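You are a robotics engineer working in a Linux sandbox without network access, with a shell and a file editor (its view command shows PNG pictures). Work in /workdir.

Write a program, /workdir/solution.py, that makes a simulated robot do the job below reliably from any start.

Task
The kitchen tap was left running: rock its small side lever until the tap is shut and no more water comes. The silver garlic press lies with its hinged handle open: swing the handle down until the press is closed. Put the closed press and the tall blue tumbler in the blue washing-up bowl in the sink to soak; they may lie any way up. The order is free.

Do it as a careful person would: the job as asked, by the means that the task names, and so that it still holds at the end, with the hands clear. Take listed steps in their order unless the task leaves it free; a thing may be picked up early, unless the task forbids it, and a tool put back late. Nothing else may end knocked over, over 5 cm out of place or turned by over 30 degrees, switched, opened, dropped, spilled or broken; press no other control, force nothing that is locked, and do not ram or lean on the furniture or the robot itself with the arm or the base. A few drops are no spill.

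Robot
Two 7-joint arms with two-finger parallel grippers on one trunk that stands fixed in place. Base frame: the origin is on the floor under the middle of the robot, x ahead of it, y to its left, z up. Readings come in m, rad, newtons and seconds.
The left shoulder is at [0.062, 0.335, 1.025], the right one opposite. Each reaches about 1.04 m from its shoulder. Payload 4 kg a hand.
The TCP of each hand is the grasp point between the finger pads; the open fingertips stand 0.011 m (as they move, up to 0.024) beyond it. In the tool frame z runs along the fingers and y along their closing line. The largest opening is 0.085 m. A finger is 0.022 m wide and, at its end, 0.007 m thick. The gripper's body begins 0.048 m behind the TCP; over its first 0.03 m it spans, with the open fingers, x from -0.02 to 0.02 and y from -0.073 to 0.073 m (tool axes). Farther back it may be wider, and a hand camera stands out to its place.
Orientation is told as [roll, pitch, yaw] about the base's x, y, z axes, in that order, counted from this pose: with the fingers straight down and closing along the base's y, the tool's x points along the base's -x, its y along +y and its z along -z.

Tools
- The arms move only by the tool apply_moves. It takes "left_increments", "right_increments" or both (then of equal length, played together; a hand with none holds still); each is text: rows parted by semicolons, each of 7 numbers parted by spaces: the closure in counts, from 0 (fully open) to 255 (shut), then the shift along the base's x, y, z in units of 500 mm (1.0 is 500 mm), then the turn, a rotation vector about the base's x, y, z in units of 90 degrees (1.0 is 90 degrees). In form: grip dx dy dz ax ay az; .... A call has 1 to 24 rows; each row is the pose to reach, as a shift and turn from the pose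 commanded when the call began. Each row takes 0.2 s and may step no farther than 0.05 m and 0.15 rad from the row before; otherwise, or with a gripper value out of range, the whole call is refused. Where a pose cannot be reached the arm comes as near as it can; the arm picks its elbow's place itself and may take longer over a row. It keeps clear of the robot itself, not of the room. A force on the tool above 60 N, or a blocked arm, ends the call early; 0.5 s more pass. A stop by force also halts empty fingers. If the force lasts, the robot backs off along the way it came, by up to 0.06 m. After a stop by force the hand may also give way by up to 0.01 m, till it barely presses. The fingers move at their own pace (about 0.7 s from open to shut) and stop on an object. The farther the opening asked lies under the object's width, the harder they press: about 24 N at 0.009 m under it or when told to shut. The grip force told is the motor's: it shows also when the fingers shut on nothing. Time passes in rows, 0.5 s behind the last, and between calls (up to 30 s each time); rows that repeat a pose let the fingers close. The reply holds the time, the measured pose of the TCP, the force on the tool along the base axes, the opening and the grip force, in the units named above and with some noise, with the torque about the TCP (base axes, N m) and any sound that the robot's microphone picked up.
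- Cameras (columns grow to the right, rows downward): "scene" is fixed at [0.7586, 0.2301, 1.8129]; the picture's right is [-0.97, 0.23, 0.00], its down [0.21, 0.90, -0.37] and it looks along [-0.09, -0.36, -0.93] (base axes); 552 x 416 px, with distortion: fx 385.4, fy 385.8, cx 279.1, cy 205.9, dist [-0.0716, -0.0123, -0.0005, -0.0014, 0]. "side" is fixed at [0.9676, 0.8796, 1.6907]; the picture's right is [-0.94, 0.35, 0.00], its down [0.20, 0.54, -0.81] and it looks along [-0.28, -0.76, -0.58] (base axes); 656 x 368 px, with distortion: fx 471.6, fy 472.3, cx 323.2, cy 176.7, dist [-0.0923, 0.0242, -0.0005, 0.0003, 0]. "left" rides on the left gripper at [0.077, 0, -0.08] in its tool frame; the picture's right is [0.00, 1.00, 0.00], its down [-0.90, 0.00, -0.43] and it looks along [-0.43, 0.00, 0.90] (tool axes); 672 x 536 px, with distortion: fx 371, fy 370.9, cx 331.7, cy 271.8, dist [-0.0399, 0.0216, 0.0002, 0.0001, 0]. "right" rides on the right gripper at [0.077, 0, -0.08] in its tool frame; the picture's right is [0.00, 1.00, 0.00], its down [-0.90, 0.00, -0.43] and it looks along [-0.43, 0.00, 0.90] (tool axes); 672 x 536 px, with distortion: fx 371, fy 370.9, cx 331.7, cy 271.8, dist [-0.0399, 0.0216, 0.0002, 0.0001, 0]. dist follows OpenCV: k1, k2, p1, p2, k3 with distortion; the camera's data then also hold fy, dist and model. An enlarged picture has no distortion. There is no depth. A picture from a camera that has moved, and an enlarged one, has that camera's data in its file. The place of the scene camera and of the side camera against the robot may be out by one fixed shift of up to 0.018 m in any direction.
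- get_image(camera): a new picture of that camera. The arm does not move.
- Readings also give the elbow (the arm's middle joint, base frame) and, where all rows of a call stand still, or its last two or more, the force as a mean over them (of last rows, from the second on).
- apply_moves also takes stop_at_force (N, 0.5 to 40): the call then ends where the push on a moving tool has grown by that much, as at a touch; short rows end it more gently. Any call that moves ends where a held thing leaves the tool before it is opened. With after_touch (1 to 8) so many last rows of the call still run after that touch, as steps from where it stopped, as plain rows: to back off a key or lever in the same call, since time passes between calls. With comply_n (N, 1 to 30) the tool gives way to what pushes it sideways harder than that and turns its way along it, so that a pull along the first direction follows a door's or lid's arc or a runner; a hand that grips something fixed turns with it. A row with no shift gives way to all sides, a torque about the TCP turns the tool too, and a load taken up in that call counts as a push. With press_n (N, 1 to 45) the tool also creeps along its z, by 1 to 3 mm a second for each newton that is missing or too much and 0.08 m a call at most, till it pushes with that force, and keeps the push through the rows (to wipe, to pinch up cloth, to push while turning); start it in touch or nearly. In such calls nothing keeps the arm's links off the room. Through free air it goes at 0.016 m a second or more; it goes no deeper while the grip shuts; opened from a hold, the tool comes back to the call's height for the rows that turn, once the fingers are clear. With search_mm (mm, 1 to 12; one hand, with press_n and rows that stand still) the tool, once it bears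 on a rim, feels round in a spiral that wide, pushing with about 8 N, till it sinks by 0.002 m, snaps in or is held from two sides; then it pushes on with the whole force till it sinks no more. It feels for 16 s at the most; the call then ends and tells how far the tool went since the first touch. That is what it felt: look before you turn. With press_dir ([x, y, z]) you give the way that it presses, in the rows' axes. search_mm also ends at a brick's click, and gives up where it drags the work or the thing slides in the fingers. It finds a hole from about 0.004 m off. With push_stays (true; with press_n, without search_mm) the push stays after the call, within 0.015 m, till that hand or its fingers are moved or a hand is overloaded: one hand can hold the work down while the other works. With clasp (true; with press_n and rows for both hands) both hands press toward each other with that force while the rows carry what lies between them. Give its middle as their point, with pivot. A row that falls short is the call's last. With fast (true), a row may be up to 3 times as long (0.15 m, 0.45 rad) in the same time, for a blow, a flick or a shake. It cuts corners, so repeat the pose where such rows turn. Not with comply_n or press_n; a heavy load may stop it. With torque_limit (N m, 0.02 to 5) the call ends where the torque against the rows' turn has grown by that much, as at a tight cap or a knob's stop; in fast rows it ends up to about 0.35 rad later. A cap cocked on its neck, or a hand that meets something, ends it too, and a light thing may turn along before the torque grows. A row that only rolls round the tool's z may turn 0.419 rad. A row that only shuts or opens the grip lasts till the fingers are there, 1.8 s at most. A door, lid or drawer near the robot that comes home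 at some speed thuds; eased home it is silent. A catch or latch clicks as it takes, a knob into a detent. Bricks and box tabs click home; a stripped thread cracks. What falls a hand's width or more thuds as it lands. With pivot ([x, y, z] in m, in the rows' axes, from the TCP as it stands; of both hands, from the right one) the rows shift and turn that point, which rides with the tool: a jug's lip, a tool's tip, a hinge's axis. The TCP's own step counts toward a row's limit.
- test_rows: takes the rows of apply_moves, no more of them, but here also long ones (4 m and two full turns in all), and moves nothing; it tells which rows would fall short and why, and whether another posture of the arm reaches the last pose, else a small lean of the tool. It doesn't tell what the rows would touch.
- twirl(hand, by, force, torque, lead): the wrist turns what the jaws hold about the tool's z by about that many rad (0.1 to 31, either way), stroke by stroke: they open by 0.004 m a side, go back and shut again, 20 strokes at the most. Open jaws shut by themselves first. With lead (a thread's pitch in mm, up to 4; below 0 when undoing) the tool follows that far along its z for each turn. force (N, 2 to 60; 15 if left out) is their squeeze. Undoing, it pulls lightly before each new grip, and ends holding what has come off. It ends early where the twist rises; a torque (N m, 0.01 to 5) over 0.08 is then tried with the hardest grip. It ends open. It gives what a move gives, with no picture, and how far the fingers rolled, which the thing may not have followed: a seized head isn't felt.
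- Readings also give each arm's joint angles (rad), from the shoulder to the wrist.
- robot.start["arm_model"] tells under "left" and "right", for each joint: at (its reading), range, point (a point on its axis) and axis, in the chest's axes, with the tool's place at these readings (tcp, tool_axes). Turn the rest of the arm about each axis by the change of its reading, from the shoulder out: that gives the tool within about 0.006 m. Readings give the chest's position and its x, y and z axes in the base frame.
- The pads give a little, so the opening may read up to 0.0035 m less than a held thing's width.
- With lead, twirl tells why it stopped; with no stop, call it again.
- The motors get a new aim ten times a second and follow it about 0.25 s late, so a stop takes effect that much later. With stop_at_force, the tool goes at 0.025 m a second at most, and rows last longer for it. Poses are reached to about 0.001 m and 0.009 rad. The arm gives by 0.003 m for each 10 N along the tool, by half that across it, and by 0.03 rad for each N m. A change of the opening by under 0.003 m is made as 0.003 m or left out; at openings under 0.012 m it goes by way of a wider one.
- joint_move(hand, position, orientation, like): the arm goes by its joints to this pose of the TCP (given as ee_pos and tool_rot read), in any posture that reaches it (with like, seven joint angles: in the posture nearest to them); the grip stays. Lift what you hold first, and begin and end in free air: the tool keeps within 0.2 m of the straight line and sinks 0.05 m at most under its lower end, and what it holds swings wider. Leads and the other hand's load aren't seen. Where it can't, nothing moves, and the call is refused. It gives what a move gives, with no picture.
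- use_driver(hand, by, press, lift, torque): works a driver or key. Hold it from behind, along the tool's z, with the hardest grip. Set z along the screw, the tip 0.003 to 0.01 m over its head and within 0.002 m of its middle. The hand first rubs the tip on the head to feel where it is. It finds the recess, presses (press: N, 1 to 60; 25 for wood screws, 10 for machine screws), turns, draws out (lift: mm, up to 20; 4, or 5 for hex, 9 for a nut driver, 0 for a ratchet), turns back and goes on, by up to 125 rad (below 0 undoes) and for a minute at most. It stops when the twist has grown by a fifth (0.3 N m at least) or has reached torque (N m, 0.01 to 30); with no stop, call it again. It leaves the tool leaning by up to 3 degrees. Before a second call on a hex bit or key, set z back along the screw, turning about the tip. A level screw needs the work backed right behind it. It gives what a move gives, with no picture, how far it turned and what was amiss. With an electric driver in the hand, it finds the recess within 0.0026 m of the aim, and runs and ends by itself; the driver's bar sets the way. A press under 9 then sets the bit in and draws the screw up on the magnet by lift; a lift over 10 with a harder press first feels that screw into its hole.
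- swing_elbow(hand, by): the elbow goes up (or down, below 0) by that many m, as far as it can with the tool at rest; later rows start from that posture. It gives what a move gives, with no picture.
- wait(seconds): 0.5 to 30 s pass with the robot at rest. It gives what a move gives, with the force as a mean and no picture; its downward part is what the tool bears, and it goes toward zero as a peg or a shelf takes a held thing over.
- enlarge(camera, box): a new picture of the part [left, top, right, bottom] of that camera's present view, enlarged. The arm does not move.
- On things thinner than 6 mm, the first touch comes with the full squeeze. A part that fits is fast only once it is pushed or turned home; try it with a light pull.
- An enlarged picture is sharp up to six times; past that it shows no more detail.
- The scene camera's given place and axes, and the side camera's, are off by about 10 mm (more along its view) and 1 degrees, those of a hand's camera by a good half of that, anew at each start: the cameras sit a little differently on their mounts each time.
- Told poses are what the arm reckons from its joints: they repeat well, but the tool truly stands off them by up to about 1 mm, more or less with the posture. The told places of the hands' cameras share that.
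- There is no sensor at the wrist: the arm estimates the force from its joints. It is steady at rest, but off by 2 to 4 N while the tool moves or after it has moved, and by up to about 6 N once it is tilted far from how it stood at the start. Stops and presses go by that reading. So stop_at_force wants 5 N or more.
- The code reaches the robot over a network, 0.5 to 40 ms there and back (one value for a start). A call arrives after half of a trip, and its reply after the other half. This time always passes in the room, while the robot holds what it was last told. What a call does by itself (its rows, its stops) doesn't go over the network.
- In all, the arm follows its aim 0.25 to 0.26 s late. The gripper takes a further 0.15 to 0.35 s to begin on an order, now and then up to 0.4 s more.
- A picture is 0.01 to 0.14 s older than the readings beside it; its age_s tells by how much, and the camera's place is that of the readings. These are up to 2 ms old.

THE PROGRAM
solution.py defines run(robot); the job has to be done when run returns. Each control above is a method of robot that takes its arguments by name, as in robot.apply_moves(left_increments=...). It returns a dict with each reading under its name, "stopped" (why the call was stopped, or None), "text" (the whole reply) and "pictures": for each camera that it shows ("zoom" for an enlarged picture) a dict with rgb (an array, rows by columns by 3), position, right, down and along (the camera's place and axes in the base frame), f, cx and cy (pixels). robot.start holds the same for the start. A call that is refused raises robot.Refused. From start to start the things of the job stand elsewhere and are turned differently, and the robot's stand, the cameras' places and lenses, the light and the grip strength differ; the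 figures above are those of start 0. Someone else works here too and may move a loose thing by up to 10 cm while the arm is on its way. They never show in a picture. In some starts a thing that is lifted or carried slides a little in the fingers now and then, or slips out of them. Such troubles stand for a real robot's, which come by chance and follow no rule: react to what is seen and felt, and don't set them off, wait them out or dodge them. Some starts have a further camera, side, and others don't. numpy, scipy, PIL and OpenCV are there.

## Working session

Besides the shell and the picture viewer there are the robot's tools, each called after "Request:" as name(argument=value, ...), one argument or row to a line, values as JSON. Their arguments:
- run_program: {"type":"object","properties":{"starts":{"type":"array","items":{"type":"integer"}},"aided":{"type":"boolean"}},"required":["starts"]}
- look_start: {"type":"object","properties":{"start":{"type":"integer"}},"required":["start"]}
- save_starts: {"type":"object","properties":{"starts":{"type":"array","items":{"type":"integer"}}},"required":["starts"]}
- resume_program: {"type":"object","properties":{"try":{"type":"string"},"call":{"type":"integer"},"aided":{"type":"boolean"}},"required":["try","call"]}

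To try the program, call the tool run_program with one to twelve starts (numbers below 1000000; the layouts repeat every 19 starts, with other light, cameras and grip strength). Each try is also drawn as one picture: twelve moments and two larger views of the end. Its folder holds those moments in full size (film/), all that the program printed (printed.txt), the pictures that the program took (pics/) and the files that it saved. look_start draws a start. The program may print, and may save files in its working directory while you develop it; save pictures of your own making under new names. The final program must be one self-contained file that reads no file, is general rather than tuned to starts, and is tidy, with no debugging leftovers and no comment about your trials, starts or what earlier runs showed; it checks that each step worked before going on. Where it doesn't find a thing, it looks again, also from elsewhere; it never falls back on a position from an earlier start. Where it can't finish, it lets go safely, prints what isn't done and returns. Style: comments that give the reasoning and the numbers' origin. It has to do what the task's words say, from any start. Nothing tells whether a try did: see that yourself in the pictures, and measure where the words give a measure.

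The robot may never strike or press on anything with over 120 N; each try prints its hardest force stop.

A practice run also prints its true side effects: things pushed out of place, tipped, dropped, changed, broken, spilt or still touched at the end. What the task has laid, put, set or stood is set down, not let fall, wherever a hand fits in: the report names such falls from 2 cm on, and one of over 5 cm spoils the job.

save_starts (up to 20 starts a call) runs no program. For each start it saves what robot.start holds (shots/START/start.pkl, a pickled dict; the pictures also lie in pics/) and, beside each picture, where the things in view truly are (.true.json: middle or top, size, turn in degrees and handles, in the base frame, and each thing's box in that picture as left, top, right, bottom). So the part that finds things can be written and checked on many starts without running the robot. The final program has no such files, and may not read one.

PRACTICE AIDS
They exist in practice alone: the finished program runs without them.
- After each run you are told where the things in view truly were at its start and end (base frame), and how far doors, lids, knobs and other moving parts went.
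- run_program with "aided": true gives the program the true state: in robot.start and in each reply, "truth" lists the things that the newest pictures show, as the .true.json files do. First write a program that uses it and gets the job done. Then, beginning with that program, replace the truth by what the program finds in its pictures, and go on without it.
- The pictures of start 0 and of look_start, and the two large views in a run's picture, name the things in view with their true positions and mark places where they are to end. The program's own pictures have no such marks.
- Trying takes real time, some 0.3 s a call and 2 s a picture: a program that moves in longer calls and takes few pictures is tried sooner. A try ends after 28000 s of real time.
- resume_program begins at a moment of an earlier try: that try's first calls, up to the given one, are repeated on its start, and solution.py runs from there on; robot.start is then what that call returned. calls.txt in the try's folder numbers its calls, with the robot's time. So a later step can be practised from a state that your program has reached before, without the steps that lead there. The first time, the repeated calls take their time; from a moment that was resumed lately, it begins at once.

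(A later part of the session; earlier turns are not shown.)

```bash
cd /workdir && cat src/d_find.py src/e_things.py
```

```text
# ---------------------------------------------------------------------------------------------------------
# Finding the sink, the tap and the bowl
# ---------------------------------------------------------------------------------------------------------
def sink_outline(poses, eye):
    """Poses are (x, y, heading) of the kitchen frame. The edges are the basin's, the plate's and the worktop's."""
    def at(x, y, z=SINK_Z):
        return poses[:, :1] * X + poses[:, 1:2] * Y + x * level(poses[:, 2]) + y * level(poses[:, 2] + 90 * DEG) + z * Z

    near, far, right, left = BASIN
    corners = [at(near, right), at(far, right), at(far, left), at(near, left)]
    return join([line(corners[i - 1], corners[i], 70) for i in range(4)]
                + [line(at(PLATE[0], PLATE[2]), at(PLATE[1], PLATE[2]), 60),
                   line(at(PLATE[0], PLATE[2]), at(PLATE[0], left), 70),
                   line(at(WORKTOP[0], PLATE[2], WORKTOP_Z), at(WORKTOP[0], left, WORKTOP_Z), 40)])


def bowl_outline(poses, eye):
    """Poses are (x, y) of the bowl's middle; the edges are the outer and the inner one of its rim."""
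    centre = poses[:, :1] * X + poses[:, 1:2] * Y + BOWL_RIM_Z * Z
    return join([circle(centre, Z, BOWL_RIM_R, 160), circle(centre, Z, BOWL_MOUTH_R, 160, 0.4)])


def is_bowl_blue(red, green, blue):
    return (blue > 1.7 * red) & (green > 1.25 * red)


def colour_share(views, test, points):
    hits, shown = np.sum([view.share(test, points) for view in views], 0)
    return hits / max(shown, 1)


def find_bowl(views, area):
    """The (x, y) of the bowl within `area`, or None."""
    figure = bowl_outline(np.zeros((1, 2)), None)
    figure[0] = figure[0] * [1, 1, 0]
    fits = []
    for view in views:
        for _, x, y, _ in sweep(view, figure, BOWL_RIM_Z, area, [0.0], 0.003, 2):
            pose, score, mean = refine(bowl_outline, views, (x, y), (0.004, 0.004), rounds=6, batch=40)
            wall = circle(np.r_[pose, BOWL_RIM_Z - 0.008][None], Z, BOWL_MOUTH_R - 0.002, 60)[0][0]
            if mean > 0.4 and score > 8 and colour_share(views, is_bowl_blue, wall) > 0.3:
                fits.append((score, pose))
    return max(fits, key=lambda fit: fit[0])[1] if fits else None


def find_sink(view):
    """(mean agreement, pose) of the kitchen frame in one picture. The bowl stands in the basin and leads the way."""
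    bowl = find_bowl([view], (0.4, 1.2, -0.7, 0.7))
    if bowl is None:
        return 0.0, None
    middle = np.array([BASIN[1], BASIN[3], 0]) / 2
    figure = sink_outline(np.array([[-middle[0], -middle[1], 0]]), None)
    figure[0] = figure[0] * [1, 1, 0]
    area = (bowl[0] - 0.05, bowl[0] + 0.05, bowl[1] - 0.13, bowl[1] + 0.13)
    fits = [(0.0, None)]
    for _, x, y, heading in sweep(view, figure, SINK_Z, area, np.arange(-20, 20.1, 1) * DEG, 0.004, 3):
        corner = np.array([x, y, 0]) - turn(heading * Z) @ middle
        pose, _, mean = refine(sink_outline, [view], (*corner[:2], heading), (0.004, 0.004, 0.01), batch=60)
        fits.append((mean, pose))
    return max(fits, key=lambda fit: fit[0])


# ---------------------------------------------------------------------------------------------------------
# Finding the press
# A pose is (x, y, z) of the hinge, the heading, pitch and roll of the lower handle, and the opening angle.
# ---------------------------------------------------------------------------------------------------------
def press_axes(poses):
    """Unit vectors along the lower handle, across it and up from it, then along the upper handle and up from it."""
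    along, across, up = Rotation.from_euler("ZYX", poses[..., 3:6]).as_matrix().T.swapaxes(1, -1)
    cos, sin = np.cos(poses[..., 6:]), np.sin(poses[..., 6:])
    return along, across, up, cos * along + sin * up, cos * up - sin * along


def handle_outline(start, end, across, up, eye, count, free_ends):
    """A handle is a bar with rounded edges, smooth inside. That it ends tells it from the worktop's trim."""
    along, rounding = unit(end - start), 0.003
    normal = unit(np.cross(along, eye - start))
    half = rounding * normal + sum(np.sign(dot(normal, axis)) * (size / 2 - rounding) * axis
                                   for axis, size in ((across, HANDLE_WIDTH), (up, HANDLE_THICKNESS)))
    parts = [line(start + half, end + half, count), line(start - half, end - half, count),
             (line(start, end, count)[0], normal[:, None], -1.0)]
    for tip, outward in ((end, along), (start, -along))[:free_ends]:
        # Of the end face's two long edges, the one between a face in sight and a face out of sight.
        edge = tip - np.sign(dot(outward, eye - tip) * dot(up, eye - tip)) * (HANDLE_THICKNESS / 2 - 0.001) * up
        parts.append(line(edge - 0.005 * across, edge + 0.005 * across, 4, 2.0))
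        parts += [line(tip + side + 0.012 * outward, tip + side + 0.04 * outward, 6, -1.0) for side in (half, -half)]
    return parts


def press_outline(poses, eye):
    along, across, up, upper, back = press_axes(poses)
    hinge = poses[:, :3]
    lower_start = hinge + (PRESS_LOWER_Z - PRESS_HINGE_Z) * up
    upper_start = hinge + (PRESS_TOP - HANDLE_THICKNESS / 2) * back
    cup = hinge + PRESS_CUP_X * along + (PRESS_CUP_Z - PRESS_HINGE_Z) * up
    post = hinge + PRESS_POST * (up - along)
    points, directions, weights = join(
        handle_outline(lower_start + (PRESS_CUP_X + PRESS_CUP_R) * along, lower_start + PRESS_LENGTH * along, across, up, eye, 24, 1)
        + [circle(cup, up, PRESS_CUP_R, 28, 1.5), circle(cup, up, PRESS_CUP_R - 0.0035, 22, 0.5),
           line(post - 0.005 * across, post + 0.005 * across, 4, 1.5)])
    # What lies behind the upper handle counts neither way: see where each ray passes through its mid-plane.
    rays = points - eye
    through = eye - upper_start[:, None] + rays * dot(upper_start - eye, back)[:, None] / (dot(rays, back[:, None]) + 1e-9)
    hidden = ((np.abs(dot(through, across[:, None])) < HANDLE_WIDTH / 2 + 0.001) & (up[:, None, 2:] > 0.5)
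              & (np.abs(dot(through, upper[:, None]) - PRESS_LENGTH / 2) < PRESS_LENGTH / 2))
    return join([(points, directions, np.where(hidden[..., 0], 0, weights))]
                + handle_outline(upper_start + PRESS_POST * upper, upper_start + PRESS_LENGTH * upper, across, back, eye, 30, 2))


def press_balls(pose):
    along, _, up, upper, back = press_axes(pose)
    hinge = pose[:3]
    lower_start, upper_start = hinge + (PRESS_LOWER_Z - PRESS_HINGE_Z) * up, hinge + (PRESS_TOP - HANDLE_THICKNESS / 2) * back
    return np.vstack([balls(lower_start, lower_start + (PRESS_LENGTH - 0.006) * along, 0.01),
                      balls(upper_start, upper_start + (PRESS_LENGTH - 0.006) * upper, 0.01),
                      [(*(hinge + PRESS_CUP_X * along - 0.003 * up), PRESS_CUP_R)]])


def press_moved(pose, spin, shift):
    """The poses after turning the press about the origin by each of `spin` and then shifting it."""
    angles = (spin * Rotation.from_euler("ZYX", pose[3:6])).as_euler("ZYX")
    return np.c_[spin.apply(pose[:3]) + shift, angles, np.full(len(shift), pose[6])]


def fit_press(views, pose):
    """The pose of a press that is about here, or None. Its mean agreement is 0.55 to 0.9; speckles reach 0.2."""
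    # One view can't tell the opening angle from a shift.
    spread = (0.003, 0.003, 0, 0.02, 0, 0, 0.02 * (len(views) > 1))
    pose, score, mean = refine(press_outline, views, pose, spread, rounds=6, batch=70)
    if mean < 0.25:
        return None
    # A bar that is shifted along itself still fits fairly well, so that direction is scanned farther.
    poses = pose + np.r_[level(pose[3]), 0, 0, 0, 0] * np.arange(-0.06, 0.061, 0.002)[:, None]
    other = refine(press_outline, views, best_of(press_outline, poses, views), spread, rounds=6, batch=70)
    if other[1] > score + 3 * (len(views) == 1):
        pose, score, mean = other
    note('fit press', pose, round(score), round(mean, 2), witnesses(press_outline, pose, views)) if mean > 0.4 or len(views) == 1 else 0  # DEV
    return np.r_[pose[:6], max(pose[6], 0)] if mean > 0.4 and score > 3 else None


def presses_along(middle, heading, step, turn_step):
    """Per direction, the poses of a press on its feet on this line, with its middle near that point."""
    for way in (heading, heading + np.pi):
        shift, angle = np.reshape(np.meshgrid(np.arange(-0.09, 0.091, step), np.arange(0, 116 * DEG, turn_step)), (2, -1))
        yield np.c_[middle + (shift[:, None] - PRESS_LENGTH / 2) * level(way), way + 0 * angle, 0 * angle, 0 * angle, angle]


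def press_variants(pose):
    """Groups of poses that can look like this one: from within its own plane, a press is just a bar."""
    return presses_along(pose[:3] + PRESS_LENGTH / 2 * level(pose[3]), pose[3], 0.003, 3 * DEG)


def bar_figure(length, width, taper=0.0):
    """A smooth bar seen from above, for `sweep`. Edges that run on past its ends count against it."""
    half, beyond = length / 2 * X[None], 0.04 * X
    parts = [(line(-half, half, 60)[0], Y, -0.3)]
    for side in (width / 2 * Y, -width / 2 * Y):
        parts += [line(side - half - slant, side + half + slant, 60, 0.5) for slant in (taper * Y, -taper * Y)]
        parts += [line(side + sign * (half + beyond / 8), side + sign * (half + beyond), 16, -1.2) for sign in (1, -1)]
    return join(parts)


def guess_press(view, area, floor):
    """Groups of rough poses, by one view, of a press that lies on its feet at height `floor` within `area`."""
    # The level bar that shows from above: the lower handle of an open press, or the back of a closed one.
    # Where one handle hides the other, the bar tells only the line on which the press lies.
    for begin, height in ((PRESS_CUP_X + PRESS_CUP_R, PRESS_LOWER_Z), (0.0, PRESS_HINGE_Z + PRESS_TOP - 0.004)):
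        figure = bar_figure(PRESS_LENGTH - begin, HANDLE_WIDTH + 0.001)
        for _, x, y, heading in sweep(view, figure, floor + height, area, np.arange(0, 180, 2.0) * DEG, 0.002, 4):
            poses = np.vstack([*presses_along(np.array([x, y, floor + PRESS_HINGE_Z]), heading, 0.007, 6 * DEG)])
            yield ranked(press_outline, poses, [view])[:80]


# ---------------------------------------------------------------------------------------------------------
# Finding the tumbler
# A pose is (x, y, z) of its middle, then the heading and the angle by which its mouth leans from upright.
# ---------------------------------------------------------------------------------------------------------
def tumbler_axis(poses):
    return np.sin(poses[..., 4:]) * level(poses[..., 3]) + np.cos(poses[..., 4:]) * Z


def tumbler_outline(poses, eye):
    axis = tumbler_axis(poses)
    foot, rim = poses[:, :3] - TUMBLER_HEIGHT / 2 * axis, poses[:, :3] + TUMBLER_HEIGHT / 2 * axis
    # From nearly in line with the axis, the rim hides the flanks.
    aside = np.linalg.norm(np.cross(eye - foot, axis), axis=1, keepdims=True) > TUMBLER_RIM_R + 0.015
    parts = flanks(foot, rim, TUMBLER_FOOT_R, TUMBLER_RIM_R, eye, 40, aside * 1.0)
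    for centre, radius, outward in ((foot, TUMBLER_FOOT_R, -axis), (rim, TUMBLER_RIM_R, axis)):
        points, directions, _ = circle(centre, axis, radius, 50)
        shown = (dot(eye - points, points - centre[:, None])[..., 0] > 0) | (dot(eye - centre, outward) > 0)
        parts.append((points, directions, shown * 1.0))
    return join(parts)


def is_tumbler_blue(red, green, blue):
    """Its blue leans to violet, where the bowl's leans to green."""
    return (blue > 1.25 * green) & (green < 1.6 * red)


def tumbler_colour(views, pose):
    """The share of the tumbler's outside, as far as it faces the cameras, that has its colour."""
    axis = tumbler_axis(pose)
    ring = circle(np.zeros((1, 3)), axis, 1.0, 24)[0][0]
    points = np.array([pose[:3] + step * axis + TUMBLER_MIDDLE_R * ring for step in np.linspace(-0.09, 0.09, 20)])
    facing = [points[dot(unit(view.position - points), ring)[..., 0] > 0.15] for view in views]
    counts = [view.share(is_tumbler_blue, shown) for view, shown in zip(views, facing) if len(shown)]
    return sum(hits for hits, _ in counts) / max(sum(shown for _, shown in counts), 10)


def tumbler_balls(pose):
    end = (TUMBLER_HEIGHT / 2 - TUMBLER_FOOT_R) * tumbler_axis(pose)
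    cloud = balls(pose[:3] - end, pose[:3] + end, 0.02)
    cloud[:, 3] = np.linspace(TUMBLER_FOOT_R, TUMBLER_RIM_R, len(cloud))
    return cloud


def tumbler_moved(pose, spin, shift):
    axis = spin.apply(tumbler_axis(pose))
    return np.c_[spin.apply(pose[:3]) + shift, heading_of(axis.T), np.arccos(np.clip(axis[:, 2], -1, 1))]


def fit_tumbler(views, pose):
    """The pose of a tumbler that is about here, or None. Mugs and speckles reach a mean of 0.35."""
    # Lying, it can point any way; in the bowl it floats or rests on the press, so height and slope are free too.
    lying, afloat = pose[4] > 45 * DEG, pose[2] < BOWL_RIM_Z
    spread = (0.004, 0.004, 0.006 * afloat, 0.04 * lying, 0.04 * afloat)
    pose, score, mean = refine(tumbler_outline, views, pose, spread, rounds=10, batch=60)
    note('fit tumbler', pose, round(score), round(mean, 2), round(tumbler_colour(views, pose), 2)) if mean > 0.35 or len(views) == 1 else 0  # DEV
    return pose if mean > 0.45 and score > 5 and tumbler_colour(views, pose) > 0.5 else None


def tumbler_variants(pose):
    """A lying tumbler looks much the same end for end."""
    return [np.r_[pose[:3], pose[3] + np.pi, pose[4]][None]] if pose[4] > 45 * DEG else []


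def guess_tumbler(view, area, floor):
    """Rough poses, by one view, of the tumbler standing or lying at height `floor` within `area`."""
    rim, side = join([circle(np.zeros((1, 3)), Z, TUMBLER_RIM_R, 100)]), bar_figure(TUMBLER_HEIGHT, 2 * TUMBLER_MIDDLE_R, 0.003)
    for _, x, y, _ in sweep(view, rim, floor + TUMBLER_HEIGHT, area, [0.0], 0.002, 2):
        yield np.array([(x, y, floor + TUMBLER_HEIGHT / 2, 0, 0)])
    # A cone lies with its axis sloping up toward the mouth, here by 1.7 degrees.
    for _, x, y, heading in sweep(view, side, floor + TUMBLER_MIDDLE_R, area, np.arange(0, 180, 3.0) * DEG, 0.004, 2):
        yield np.array([(x, y, floor + TUMBLER_MIDDLE_R, heading + way, 88.3 * DEG) for way in (0, np.pi)])


# ---------------------------------------------------------------------------------------------------------
# The tap
# ---------------------------------------------------------------------------------------------------------
def lever_direction(angle):
    """From the pivot along the lever, in the kitchen frame, with unit length square to the pivot's axis."""
    slope = LEVER_SHUT + angle
    return np.stack([-np.cos(slope), np.full_like(slope, LEVER_SPLAY), np.sin(slope)], -1)


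def find_lever(views, room):
    """The lever's opening angle, or None if it doesn't show."""
    def outline(poses, eye):
        # Beside the angle, a pose holds a small shift along the pivot's axis, to take up what the frame is off by.
        pivot = room.point(*TAP_PIVOT) + poses[:, 1:] * room.axes[:, 1]
        rod = LEVER_LENGTH * lever_direction(poses[:, 0]) @ room.axes.T
        return join(flanks(pivot + 0.25 * rod, pivot + rod, LEVER_RADIUS, LEVER_RADIUS, eye, 12)
                    + [circle(pivot + rod, unit(rod), LEVER_RADIUS, 24)])

    poses = np.array(list(itertools.product(np.arange(-5, 45, 0.5) * DEG, np.arange(-0.005, 0.0051, 0.0005))))
    total, sight = agreement(outline, poses, views)
    best = total.argmax()
    note('lever', poses[best] * (1 / DEG, 1000), round(total[best] / max(sight[best], 24), 2))  # DEV
    return poses[best, 0] if total[best] / max(sight[best], 24) > 0.55 else None


def stream_strength(view, room):
    """How well a thin upright thread under the nozzle agrees with the picture; None if it isn't in sight."""
    def outline(poses, eye):
        top = room.point(*NOZZLE) + poses @ room.axes.T[:2]
        return join(flanks(top - 0.02 * Z, top - 0.25 * Z, 0.0025, 0.002, eye, 60))

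    poses = np.array(list(itertools.product(np.arange(-0.008, 0.0081, 0.001), repeat=2)))
    total, sight = agreement(outline, poses, [view])
    return total.max() / sight.max() if sight.max() > 50 else None
```

```bash
cd /workdir && cat src/f_motion.py
```

```text
# ---------------------------------------------------------------------------------------------------------
# The room
# ---------------------------------------------------------------------------------------------------------
# What the arms keep off, as boxes (x from, x to, y from, y to, z from, z to) in the kitchen frame.
FURNITURE = np.array([
    (*WORKTOP[:2], WORKTOP[2], PLATE[2], 0, WORKTOP_Z),             # worktop right of the sink
    (WORKTOP[0], PLATE[0], *WORKTOP[2:], 0, WORKTOP_Z),             # worktop in front of it
    (PLATE[0], BASIN[0], PLATE[2], WORKTOP[3], 0, SINK_Z),          # the plate round the basin, on four sides
    (BASIN[1], WORKTOP[1], PLATE[2], WORKTOP[3], 0, SINK_Z),
    (*PLATE[:2], PLATE[2], BASIN[2], 0, SINK_Z),
    (*PLATE[:2], BASIN[3], WORKTOP[3], 0, SINK_Z),
    (*BASIN, 0, BASIN_Z),
    (0.40, 1.0, -1.0, 2.0, 0, 2.5),                                 # wall
    (-0.22, 0.5, -1.2, -0.452, 0, 2.0),                             # fridge
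    (-0.157, 0.033, -0.452, -0.370, 0.985, 1.5),                    # tea towel hanging on it
    (0.091, 0.263, -0.322, -0.140, 0, 0.975),                       # basket
    (0.112, 0.245, -0.322, -0.143, 0, 1.03),                        # sponge and paste in it
    (0.230, 0.286, -0.133, -0.077, 0, 1.06),                        # hand soap
    (0.208, 0.276, -0.120, -0.090, 1.05, 1.125),                    # its pump
    (0.270, 0.42, -0.322, -0.110, 0, 1.40),                         # dish soap and brushes
    (0.318, 0.358, 0.036, 0.078, 0, 1.20),                          # the tap's column,
    (0.285, 0.345, 0.060, 0.130, 1.09, 1.21),                       # its spout with the rag on it,
    (0.250, 0.310, 0.105, 0.175, 1.09, 1.21),
    (0.216, 0.270, 0.150, 0.205, 1.108, 1.20),                      # and its nozzle
    (0.025, 0.34, 0.530, 0.650, 0, 1.0),                            # mugs
    (0.020, 0.33, 0.670, 1.6, 0, 1.02),                             # rack and dishes
])


class Room:
    """Where the kitchen and the bowl are, and which loose things stand in the way."""

    def __init__(self, pose):
        self.set_pose(pose)
        self.bowl = None
        self.loose = {}

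    def set_pose(self, pose):
        self.pose = pose
        self.origin, self.heading, self.axes = np.r_[pose[:2], 0], pose[2], turn(pose[2] * Z)

    def point(self, x, y, z):
        """A point of the kitchen frame, in the base frame."""
        return self.origin + self.axes @ (x, y, z)

    def local(self, points):
        return (points - self.origin) @ self.axes

    def area(self, box):
        """The base frame's rectangle round a rectangle of the kitchen frame."""
        corners = np.array([self.point(x, y, 0) for x in box[:2] for y in box[2:]])
        return corners[:, 0].min(), corners[:, 0].max(), corners[:, 1].min(), corners[:, 1].max()

    def over_basin(self, point, margin=0.0):
        x, y, _ = self.local(point)
        return bool(BASIN[0] - margin < x < BASIN[1] + margin and BASIN[2] - margin < y < BASIN[3] + margin)

    def clearance(self, cloud, ignore=()):
        """The least gap between these balls and the room; `ignore` names loose things that may be touched."""
        centres, radii = cloud[:, :3], cloud[:, 3]
        local = self.local(centres)[:, None]
        outside = np.maximum(np.maximum(FURNITURE[:, 0::2] - local, local - FURNITURE[:, 1::2]), 0)
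        gaps = [np.linalg.norm(outside, axis=2).min(1)]
        for name, thing in self.loose.items():
            if name not in ignore:
                gaps.append((np.linalg.norm(centres[:, None] - thing[:, :3], axis=2) - thing[:, 3]).min(1))
        if self.bowl is not None:
            # The bowl's wall is a straight stroke in the plane of radius and height, 8 mm thick at the rim.
            foot, rim = np.array([BOWL_FLOOR_R + 0.004, BOWL_FLOOR_Z]), np.array([BOWL_MOUTH_R + 0.004, BOWL_RIM_Z - 0.003])
            offset = np.c_[np.linalg.norm(centres[:, :2] - self.bowl, axis=1), centres[:, 2]] - foot
            share = np.clip(offset @ (rim - foot) / np.sum((rim - foot) ** 2), 0, 1)
            gaps.append(np.linalg.norm(offset - share[:, None] * (rim - foot), axis=1) - 0.004)
        return (np.min(gaps, 0) - radii).min()


# ---------------------------------------------------------------------------------------------------------
# The arms
# ---------------------------------------------------------------------------------------------------------
TOUCH = 7                                       # the arm's force reading wanders by up to 4 N while it moves
FULL_OPENING = 0.085
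FINGER_HALF_WIDTH = 0.011
NOTHING = np.zeros((0, 4))
TOLD_ZERO = np.diag([-1.0, 1.0, -1.0])          # the tool's axes when roll, pitch and yaw read zero


def fingertip(opening):
    """How far the fingertips stand beyond the TCP: they swing forward as the fingers shut."""
    return 0.024 - 0.013 * (opening / FULL_OPENING) ** 2


def gripper_balls(opening):
    """The gripper in the tool frame. The pads are true to size; the rest has a few millimetres to spare."""
    half, tip = opening / 2, fingertip(opening)
    parts = [balls((0, 0, -0.092), (0, 0, -0.15), 0.046),                       # palm
             balls((0.055, 0, -0.105), (0.082, 0, -0.092), 0.028),              # hand camera
             balls((0.06, -0.03, -0.17), (0.06, 0.03, -0.17), 0.03)]            # block on the wrist
    for side in (1, -1):
        for x in (-0.007, 0.007):
            parts.append(balls((x, side * (half + 0.004), tip - 0.004), (x, side * (half + 0.006), tip - 0.03), 0.0045))
        parts.append(balls((0, side * (half + 0.013), tip - 0.045), (0, side * (0.036 + 0.5 * half), -0.066), 0.019))
    return np.vstack(parts)


def finger_clouds(opening):
    """Corners of the pads, the finger links and the knuckles in the tool frame: what blocks the hand camera."""
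    half, tip = opening / 2, fingertip(opening)
    sections = [[(half, tip), (half + 0.013, tip), (half, tip - 0.04), (half + 0.018, tip - 0.04)],
                [(half, tip - 0.035), (half + 0.03, tip - 0.035), (half, -0.06), (0.05 + 0.6 * half, -0.055)]]
    return [np.array([(x, side * y, z) for y, z in section for x in (-0.014, 0.014)])
            for side in (1, -1) for section in sections]


class Hand:
    """One arm with its gripper and camera."""

    def __init__(self, robot, name, room):
        self.robot, self.name, self.room = robot, name, room
        self.model = robot.start["arm_model"][name]
        self.chest = np.array(robot.start["chest position"])
        self.limits = np.array(self.model["range"])
        self.mount = np.zeros(6)
        self.grip = 0
        self.read(robot.start)
        self.first_view = self.view(robot.start["pictures"][name])
        points, axes, tcp, self.stretched_axes = self.kinematics(np.zeros(7))
        self.shoulder = np.r_[points[0, :2], points[1, 2]]
        self.upper_arm, self.forearm, self.wrist_to_tcp = np.diff([*points[[1, 3, 5], 2], tcp[2]])
        self.senses = np.sign(axes.sum(1))      # stretched upright, each joint's axis is plus or minus y or z

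    def read(self, reply):
        self.position = np.array(reply[self.name + "_ee_pos"])
        self.axes = Rotation.from_euler("xyz", reply[self.name + "_tool_rot"]).as_matrix() @ TOLD_ZERO
        self.joints = np.array(reply[self.name + "_joint angles"])
        self.opening = reply[self.name + "_gripper_width"]
        self.force = np.array(reply[self.name + "_force"])  # DEV
        note('   t %.1f' % reply['t'], self.name, self.position, 'w %.4f' % self.opening, self.force.round(0), self.joints.round(1), 'STOP ' + reply['stopped'][:90] if reply['stopped'] else '', *[l for l in reply.get('text', '').split('\n') if 'sound' in l.lower() or 'heard' in l.lower()])  # DEV
        return reply["stopped"]

    @property
    def pose(self):
        return self.position, self.axes

    def view(self, picture):
        """A picture of this hand's camera, taken at the present pose."""
        return View(picture, self.mount, [self.position + cloud @ self.axes.T for cloud in finger_clouds(self.opening)])

    def look(self):
        reply = self.robot.get_image(camera=self.name)
        dev_look(self, reply)  # DEV
        return self.view(reply["pictures"][self.name])

    # -- Planning ------------------------------------------------------------------------------------------
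    def kinematics(self, joints):
        """Points and axes of the joints, then the TCP and the tool's axes."""
        rotation, shift, points, axes = np.eye(3), self.chest, [], []
        for axis, point, angle in zip(self.model["axis"], self.model["point"], joints - self.model["at"]):
            points.append(rotation @ point + shift)
            axes.append(rotation @ axis)
            joint = turn(np.multiply(axis, angle))
            rotation, shift = rotation @ joint, shift + rotation @ (point - joint @ point)
        return (np.array(points), np.array(axes), rotation @ self.model["tcp"] + shift,
                rotation @ np.transpose(self.model["tool_axes"]))

    def solve(self, position, axes):
        """The joint angles with the elbow straight up, or None if the pose is out of comfortable reach."""
        reach = position - self.wrist_to_tcp * axes[:, 2] - self.shoulder
        length, a, b = np.linalg.norm(reach), self.upper_arm, self.forearm
        if not 0.3 < length < a + b - 0.012:
            return None
        elbow = np.arccos((length ** 2 - a * a - b * b) / (2 * a * b))
        lift = np.arccos(reach[2] / length) - np.arctan2(b * np.sin(elbow), a + b * np.cos(elbow))
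        wrist = (turn(heading_of(reach) * Z) @ turn((lift + elbow) * Y)).T @ axes @ self.stretched_axes.T
        bend = np.arccos(np.clip(wrist[2, 2], -1, 1))
        joints = self.senses * [heading_of(reach), lift, 0, elbow, heading_of(wrist[:, 2]), bend,
                                np.arctan2(wrist[2, 1], -wrist[2, 0])]
        # Near a straight wrist the robot's own solver throws the elbow about, so that is left out too.
        if bend < 0.25 or abs(joints[4]) > 2.3 or (np.abs(joints - self.limits.mean(1)) > np.ptp(self.limits, axis=1) / 2 - 0.1).any():
            return None
        return joints

    def body(self, joints, opening, load):
        """The arm and its load as balls, with a centimetre or two to spare for an elbow that the robot places itself."""
        points, _, position, axes = self.kinematics(joints)
        return np.vstack([placed(np.vstack([gripper_balls(opening), load]), position, axes),
                          balls(position - 0.16 * axes[:, 2], points[5], 0.052), [(*points[5], 0.075)],
                          balls(points[5], points[3], 0.06), [(*points[3], 0.085)]])

    def gap(self, way, opening, load=NOTHING, ignore=()):
        """The least gap to the room while the joints go from each of these sets of angles to the next.

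        The first set is where the arm stands anyway, and is not held against the way.
        """
        least = 1.0
        for a, b in zip(way, way[1:]):
            for joints in spaced(a, b, 0.06)[1:]:
                least = min(least, self.room.clearance(self.body(joints, opening, load), ignore))
                if least <= 0:
                    return least
        return least

    def clearance(self, poses, opening, load=NOTHING, ignore=()):
        """The same for poses that lie close together; -1 if one is out of reach or needs another posture."""
        way = [self.solve(*pose) for pose in poses]
        if any(joints is None for joints in way) or np.abs(np.diff(way, axis=0)).max() > 1.2:
            return -1.0
        return self.gap(way, opening, load, ignore)

    def route(self, position, axes):
        """Poses to go by to this one, straight or over raised places; None if there is no clear way."""
        def raised(place, lean):
            tries = ((place + up * Z - back * unit((place - self.shoulder) * [1, 1, 0]), lean)
                     for up, back in ((0.12, 0.0), (0.12, 0.06), (0.07, 0.12), (0.12, 0.2)))
            return next((pose for pose in tries if self.solve(*pose) is not None), (place, lean))

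        goal, rest = (position, axes), self.rest_pose()
        first, last = raised(*self.pose), raised(*goal)
        for poses in ([goal], [first, goal], [last, goal], [first, last, goal], [rest, goal], [first, rest, last, goal]):
            way = [self.solve(*pose) for pose in poses]
            if all(joints is not None for joints in way) and self.gap([self.joints] + way, self.opening) > 0.004:
                return poses
        return None

    def rest_pose(self):
        """High in front of the own shoulder: clear of the worktop, the fridge and the other arm's work."""
        return np.array([0.43, 0.42 if self.name == "left" else -0.33, 1.24]), tool(0.0, 20 * DEG)

    # -- Moving --------------------------------------------------------------------------------------------
    def move(self, control, **arguments):
        """Call one of the robot's controls. Returns why it stopped early or was refused, or None."""
        try:
            return self.read(control(**arguments))
        except self.robot.Refused as refusal:
            note('refused', refusal)  # DEV
            return f"refused: {refusal}"

    def follow(self, poses):
        """Go by the joints from pose to pose, which keeps the elbow up. Returns why it stopped early, or None."""
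        for position, axes in poses:
            orientation = Rotation.from_matrix(axes @ TOLD_ZERO).as_euler("xyz")
            stopped = self.move(self.robot.joint_move, hand=self.name, position=position.tolist(),
                                orientation=orientation.tolist(), like=self.solve(position, axes).tolist())
            if stopped:
                return stopped
        return None

    def travel(self, position, axes):
        """Go through free air to this pose. Tells whether the hand is there."""
        if not self.is_at(position, axes):
            if self.room.clearance(self.body(self.joints, self.opening, NOTHING)) < 0.005:
                self.glide(self.position + 0.05 * Z, stop_at_force=TOUCH)       # no route begins this close to things
            self.follow(self.route(position, axes) or [])
        note('TRAVEL FAILED', position) if not self.is_at(position, axes) else 0  # DEV
        return self.is_at(position, axes)

    def is_at(self, position, axes, tolerance=0.004):
        return np.linalg.norm(self.position - position) < tolerance and np.linalg.norm(rotvec(self.axes @ axes.T)) < 0.04

    def play(self, poses, **options):
        """Play poses as rows, 0.2 s each. Returns why the robot stopped early, or None."""
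        for first in range(0, len(poses), 24):
            rows = "; ".join("%d %.5f %.5f %.5f %.5f %.5f %.5f" % (
                self.grip, *((position - self.position) / 0.5), *(rotvec(axes @ self.axes.T) / (90 * DEG)))
                for position, axes in poses[first:first + 24])
            stopped = self.move(self.robot.apply_moves, **{self.name + "_increments": rows}, **options)
            if stopped:
                return stopped
        return None

    def glide(self, position, axes=None, step=0.03, **options):
        """Go in a straight line, `step` per row."""
        return self.play(between(self.pose, (position, self.axes if axes is None else axes), step), **options)

    def set_opening(self, opening):
        self.grip = int(round(255 * (1 - opening / FULL_OPENING)))
        self.play([self.pose] * 2)


def between(start, end, step=0.03, angle=0.12):
    """Poses on the straight way from one pose to another, without the first."""
    shift, spin = end[0] - start[0], rotvec(end[1] @ start[1].T)
    count = int(np.ceil(max(np.linalg.norm(shift) / step, np.linalg.norm(spin) / angle, 1)))
    return [(start[0] + shift * k / count, turn(spin * k / count) @ start[1]) for k in range(1, count + 1)]


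def swing(start, end):
    """The same in long steps and by the tool's angles. The tilt leads, which keeps the wrist bent and in reach."""
    a, b = (np.r_[position, tool_angles(axes)] for position, axes in (start, end))
    count = int(np.ceil(max(np.linalg.norm((b - a)[:3]) / 0.12, np.abs(b - a)[3:].max() / 0.45, 1)))
    lag = 1 + abs(b[4] - a[4])
    rows = [a + (b - a) * (k / count) ** np.array([1, 1, 1, lag, 1, 1]) for k in range(1, count + 1)]
    return [(row[:3], tool(*row[3:])) for row in rows]
```

```bash
cd /workdir && sed -n 1,270p src/g_job.py
```

```text
# ---------------------------------------------------------------------------------------------------------
# The two loose things
# ---------------------------------------------------------------------------------------------------------
# Places to look from: the TCP in the kitchen frame, then the tool's heading and tilt in degrees. They are
# above the tumbler and the open press. Within a list they differ in direction, which the calibration needs.
RIGHT_STATIONS = [(-0.13, -0.12, 1.20, 0, 25), (-0.13, -0.04, 1.17, -45, 48), (0.06, -0.02, 1.22, 12, 42),
                  (-0.20, -0.16, 1.20, 25, 48), (-0.10, 0.02, 1.20, 10, 20)]
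LEFT_STATIONS = [(-0.17, 0.50, 1.26, 0, 25), (-0.13, 0.33, 1.25, 35, 40), (-0.13, 0.55, 1.25, -45, 45),
                 (-0.16, 0.25, 1.26, -25, 35), (-0.16, 0.68, 1.26, 10, 30)]
TAP_STATIONS = [(0.15, -0.01, 1.11, 5, 46), (0.13, 0.02, 1.09, 10, 52), (0.10, -0.02, 1.17, 12, 44)]
BOWL_STATIONS = {"right": [(0.08, 0.12, 1.05, 20, 38), (0.04, 0.05, 1.12, 35, 42)],
                 "left": [(0.07, 0.20, 1.06, -20, 40), (0.04, 0.28, 1.14, -35, 44)]}
# From these, one hand sees the whole way along which the other carries.
WATCH_STATIONS = {"right": [(-0.11, -0.07, 1.16, 62, 70), (-0.11, -0.03, 1.18, 55, 62)],
                  "left": [(-0.11, 0.40, 1.17, -68, 72), (-0.11, 0.44, 1.19, -60, 64)]}

# `goal` gives the tool's pose for a pose of the thing; the hand comes to it by way of the offsets `stages`.
Approach = namedtuple("Approach", "goal stages")


class Thing:
    """What the press and the tumbler share: a hand to handle it, and a pose that is kept as last seen."""

    def __init__(self, hand, watcher):
        self.hand, self.watcher, self.room = hand, watcher, hand.room
        self.pose = None
        self.held = None                        # its pose in the tool frame, while the hand holds it

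    def note(self, pose):
        self.pose = pose
        self.room.loose[self.name] = self.balls(pose)

    def is_in_bowl(self):
        if self.pose is None:
            return False
        middle = self.middle(self.pose)
        return middle[2] < BOWL_RIM_Z and np.linalg.norm(middle[:2] - self.room.bowl) < BOWL_FLOOR_R

    def pick(self, views, guesses):
        """The best fitted pose that two of the views bear out, or None. Each guess is a group of rough poses."""
        def fitted(groups):
            starts = [best_of(self.outline, group, views) for group in groups]
            poses = [self.fit(views, pose) for pose in starts if self.is_possible(pose)]
            return [pose for pose in poses if pose is not None and self.is_possible(pose)]

        pose = best_of(self.outline, fitted(guesses), views)
        if pose is not None:
            pose = best_of(self.outline, [pose] + fitted(self.variants(pose)), views)
        return pose if pose is not None and witnesses(self.outline, pose, views) > 1 else None

    def is_possible(self, pose):
        """The basin's edge can pass for a handle, but nothing lies in mid-air or under the worktop."""
        middle = self.middle(pose)
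        return self.room.local(middle)[0] > WORKTOP[0] + 0.005 and self.room.over_basin(middle) == (middle[2] < SINK_Z)

    def in_tool(self, pose, position, axes):
        return self.moved(pose, Rotation.from_matrix(axes.T[None]), -position[None] @ axes)[0]

    def slipped(self, slips):
        """Its poses after each of these slips in the fingers: a shift and a rotation vector in the tool frame."""
        position, axes = self.hand.pose
        spin = Rotation.from_matrix(axes) * Rotation.from_rotvec(slips[:, 3:])
        return self.moved(self.held, spin, position + slips[:, :3] @ axes.T)

    def fit_held(self, views):
        """Its pose in the tool frame as the views show it, or None.

        Between two flat pads it can only turn about their closing line and slide square to that. Its long
        sides tell the turn and the slide across; then its ends tell the slide along.
        """
        def outline(slips, eye):
            return self.outline(self.slipped(slips), eye)

        along = np.r_[self.axis(self.held), 0, 0, 0]
        across, pivot = np.r_[np.cross(along[:3], Y), 0, 0, 0], np.r_[0, 0, 0, Y]
        slip = best_of(outline, [shift * across + angle * pivot for shift in np.arange(-0.03, 0.0301, 0.002)
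                                 for angle in np.arange(-0.6, 0.601, 0.04)], views)
        for _ in range(2):
            slip = best_of(outline, slip + np.arange(-0.05, 0.0501, 0.0005)[:, None] * along, views)
            slip, total, mean = refine(outline, views, slip, (0.002, 0.001, 0.002, 0.01, 0.02, 0.01), rounds=8, batch=60)
        note('held', slip[:3] * 1000, slip[3:] / DEG, round(total), round(mean, 2))  # DEV
        return self.in_tool(self.slipped(slip[None])[0], *self.hand.pose) if mean > 0.45 else None

    def distance(self, pose, other):
        """How far any part of it lies apart in two poses."""
        return np.linalg.norm((self.balls(pose) - self.balls(other))[:, :3], axis=1).max()


class Press(Thing):
    name, stations, worktop = "garlic press", RIGHT_STATIONS, (WORKTOP[0], 0.12, WORKTOP[2], 0.25)
    width, opening = HANDLE_WIDTH, 0.045
    play = 0.008                                # after a longer slide the pads are off the lower handle
    lifts = (0.03, 0.14, 0.23)                  # carried lower, it could slide down and be dragged along
    leans = (0,)                                # it is set down on its feet
    bowl_floor = BOWL_FLOOR_Z
    outline, fit, guess, variants, balls, moved = map(staticmethod, (
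        press_outline, fit_press, guess_press, press_variants, press_balls, press_moved))

    def axis(self, pose):
        return press_axes(pose)[0]

    def middle(self, pose):
        return pose[:3] + 0.084 * self.axis(pose)

    def settled(self, pose, floor):
        """The pose in which it should come to rest when let go like this."""
        return np.r_[pose[:2], floor + PRESS_HINGE_Z, pose[3], 0, 0, 0]

    def is_possible(self, pose):
        # It is known to lie open at first; a closed one, a mere bar, has look-alikes in the worktop's trim.
        return super().is_possible(pose) and (self.pose is not None or pose[6] > 10 * DEG)

    def is_closed(self):
        return self.pose[6] < 4 * DEG           # the fit is good to about 2 degrees

    def approaches(self):
        """From above, astride both handles near the centre of mass. The bowl is best reached with a tilted tool."""
        def goal(pose, way, tilt, reach):
            lowest = fingertip(self.width) * np.cos(tilt) + FINGER_HALF_WIDTH * np.sin(tilt)
            # The fingertips stay 4 mm above what the press lies on.
            return pose[:3] + reach * level(pose[3]) + (0.004 - PRESS_HINGE_Z + lowest) * Z, tool(pose[3] + way, tilt)

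        ways = sorted((0, np.pi), key=lambda way: -np.cos(self.pose[3] + way - self.room.heading))
        for reach, tilt, way in itertools.product((0.075, 0.062, 0.095), np.array([25, 18, 32, 10, 3]) * DEG, ways):
            yield Approach(partial(goal, way=way, tilt=tilt, reach=reach), np.outer((0.11, 0.06, 0.03, 0.0), Z))


class Tumbler(Thing):
    name, stations, worktop = "tumbler", LEFT_STATIONS, (WORKTOP[0], 0.02, -0.05, 0.85)
    width, opening = 2 * TUMBLER_MIDDLE_R, FULL_OPENING
    play = 0.045                                # it can be held anywhere along its middle part
    lifts = (0.015, 0.06, 0.14, 0.23)           # carried low, it stands on the worktop again if it slides
    leans = (27, 33, 20, 0, -20, -27)           # it is round, so the tool may lean sideways when laying it down
    bowl_floor = BOWL_FLOOR_Z + 0.025           # it floats, or rests on the press
    outline, fit, guess, variants, balls, moved, axis = map(staticmethod, (
        tumbler_outline, fit_tumbler, guess_tumbler, tumbler_variants, tumbler_balls, tumbler_moved, tumbler_axis))

    def middle(self, pose):
        return pose[:3]

    def settled(self, pose, floor):
        if pose[4] < 45 * DEG:
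            return np.r_[pose[:2], floor + TUMBLER_HEIGHT / 2, 0, 0]
        return np.r_[pose[:2], max(pose[2], floor + TUMBLER_MIDDLE_R), pose[3], 88.3 * DEG]

    def approaches(self):
        """By its middle and square to its axis, so that it can be laid down: upright, it tips over in the water."""
        def goal(pose, heading, tilt):
            return pose[:3], tool(heading, tilt)

        headings = self.room.heading + np.array([-67, -75, -60, -52, -83, -45, -37, -90, -30]) * DEG
        # Reach allowing, the hand comes down so far away that it misses even a tumbler that has been moved toward it.
        for far, heading in itertools.product((0.16, 0.13, 0.10), headings):
            stages = np.outer((far, far, 0.075, 0.04, 0.0), -tool(heading, 82 * DEG)[:, 2])
            stages[0] += 0.14 * Z
            yield Approach(partial(goal, heading=heading, tilt=82 * DEG), stages)


# ---------------------------------------------------------------------------------------------------------
# The job
# ---------------------------------------------------------------------------------------------------------
ATTEMPTS = 8


class Job:
    def __init__(self, robot):
        self.robot = robot
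        self.room = Room(np.zeros(3))
        self.left, self.right = Hand(robot, "left", self.room), Hand(robot, "right", self.room)
        # A hand's own camera is too close to tell how far a held thing has slid, so the other hand watches too.
        self.press, self.tumbler = Press(self.right, self.left), Tumbler(self.left, self.right)

    # -- Looking -------------------------------------------------------------------------------------------
    def visit(self, hand, station):
        x, y, z, heading, tilt = station
        return hand.travel(self.room.point(x, y, z), tool(self.room.heading + heading * DEG, tilt * DEG))

    def look_round(self, hand, stations):
        """A view from each of these stations that the hand can reach."""
        return (hand.look() for station in stations if self.visit(hand, station))

    def locate_kitchen(self):
        """The kitchen frame to a few centimetres, which is enough to move about above everything."""
        fixed = [name for name in ("scene", "side") if name in self.robot.start["pictures"]]
        fits = [find_sink(View(self.robot.start["pictures"][name])) for name in fixed]
        for hand in (self.right, self.left, None):
            mean, pose = max(fits, key=lambda fit: fit[0])
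            if mean > 0.64:                     # a frame that has slipped by the plate's width reaches 0.63
                self.room.set_pose(pose)
                return
            if hand is None:
                raise Unfinished("the sink was not found")
            hand.glide(hand.position + 0.05 * Z, turn(-25 * DEG * Y) @ hand.axes)
            fits = [find_sink(View(self.robot.get_image(camera=name)["pictures"][name])) for name in fixed]
            fits.append(find_sink(hand.look()))

    def calibrate_hand(self, hand, stations, area):
        """Find the mount of this hand's camera. Returns the views that were taken for it."""
        views = []
        for view in self.look_round(hand, stations):
            views.append(view)
            mount = calibrate([hand.first_view] + views, self.room.area(area)) if len(views) >= 3 else None
            if mount is not None:
                hand.mount = mount
                for taken in views:
                    taken.remount(mount)
                return views
        raise Unfinished(f"the {hand.name} hand's camera could not be calibrated")

    def survey(self):
        self.locate_kitchen()
        self.left.travel(*self.left.rest_pose())
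        views = self.calibrate_hand(self.right, RIGHT_STATIONS, (WORKTOP[0], 0.15, WORKTOP[2], 0.3))
        starts = [pose for _, pose in map(find_sink, views) if pose is not None] + [self.room.pose]
        pose, _, mean = max((refine(sink_outline, views, start, (0.004, 0.004, 0.008)) for start in starts), key=lambda fit: fit[1])
        note('frame', self.room.pose, pose, round(mean, 2))  # DEV
        if mean < 0.6:
            raise Unfinished("the sink's edges were not found from close by")
        self.room.set_pose(pose)
        if not self.see_bowl(views) and not self.see_bowl(list(self.look_round(self.right, BOWL_STATIONS["right"]))):
            raise Unfinished("the bowl was not found")
        self.right.travel(*self.right.rest_pose())
        self.calibrate_hand(self.left, LEFT_STATIONS, (WORKTOP[0], 0.0, -0.1, 0.9))
        try:
            self.locate(self.tumbler)           # so that the press is not carried into it
        except Unfinished:
            pass                                # it is searched for again when its turn comes

    def see_bowl(self, views):
        """Note where the bowl is, if these views show it."""
        bowl = find_bowl(views, self.room.area((BASIN[1] / 2 - 0.03, BASIN[1] / 2 + 0.03, 0.11, BASIN[3] - 0.11)))
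        note('bowl', bowl)  # DEV
        if bowl is not None:
            self.room.bowl = bowl
        return bowl is not None

    def locate(self, thing):
        """Look from one station after the other, until two views agree on the thing's pose.

        The worktop and the bowl are searched in turn, twice over, beginning where the thing is expected.
        """
        hand, room, hint = thing.hand, self.room, thing.pose
        in_sink = hint is not None and room.over_basin(thing.middle(hint))
        for in_sink in (in_sink, not in_sink) * 2:
            views, guesses = [], [] if hint is None else [hint[None]]
            for view in self.look_round(hand, BOWL_STATIONS[hand.name] if in_sink else thing.stations):
                views.append(view)
                if in_sink:
                    self.see_bowl(views)
                    guesses += thing.guess(view, np.repeat(room.bowl, 2) + [-0.05, 0.05, -0.05, 0.05], thing.bowl_floor)
                else:
                    guesses += thing.guess(view, room.area(thing.worktop), WORKTOP_Z)
                pose = thing.pick(views, guesses) if len(views) > 1 else None
                if pose is not None:
                    note('FOUND', thing.name, pose)  # DEV
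                    return thing.note(pose)
        raise Unfinished(f"the {thing.name} was not found")

    def home_in(self, thing, approach):
        """Come in by stages and follow the thing by what the camera shows at each.

        Tells whether the hand now stands at the goal, with the thing where it was just seen. If it doesn't,
        it has gone back the way it came.
        """
        hand, trail = thing.hand, []

        def reach(stage):
            position, axes = approach.goal(thing.pose)
            return hand.is_at(position + stage, axes, 0.002) or not hand.glide(position + stage, axes, stop_at_force=TOUCH)
```

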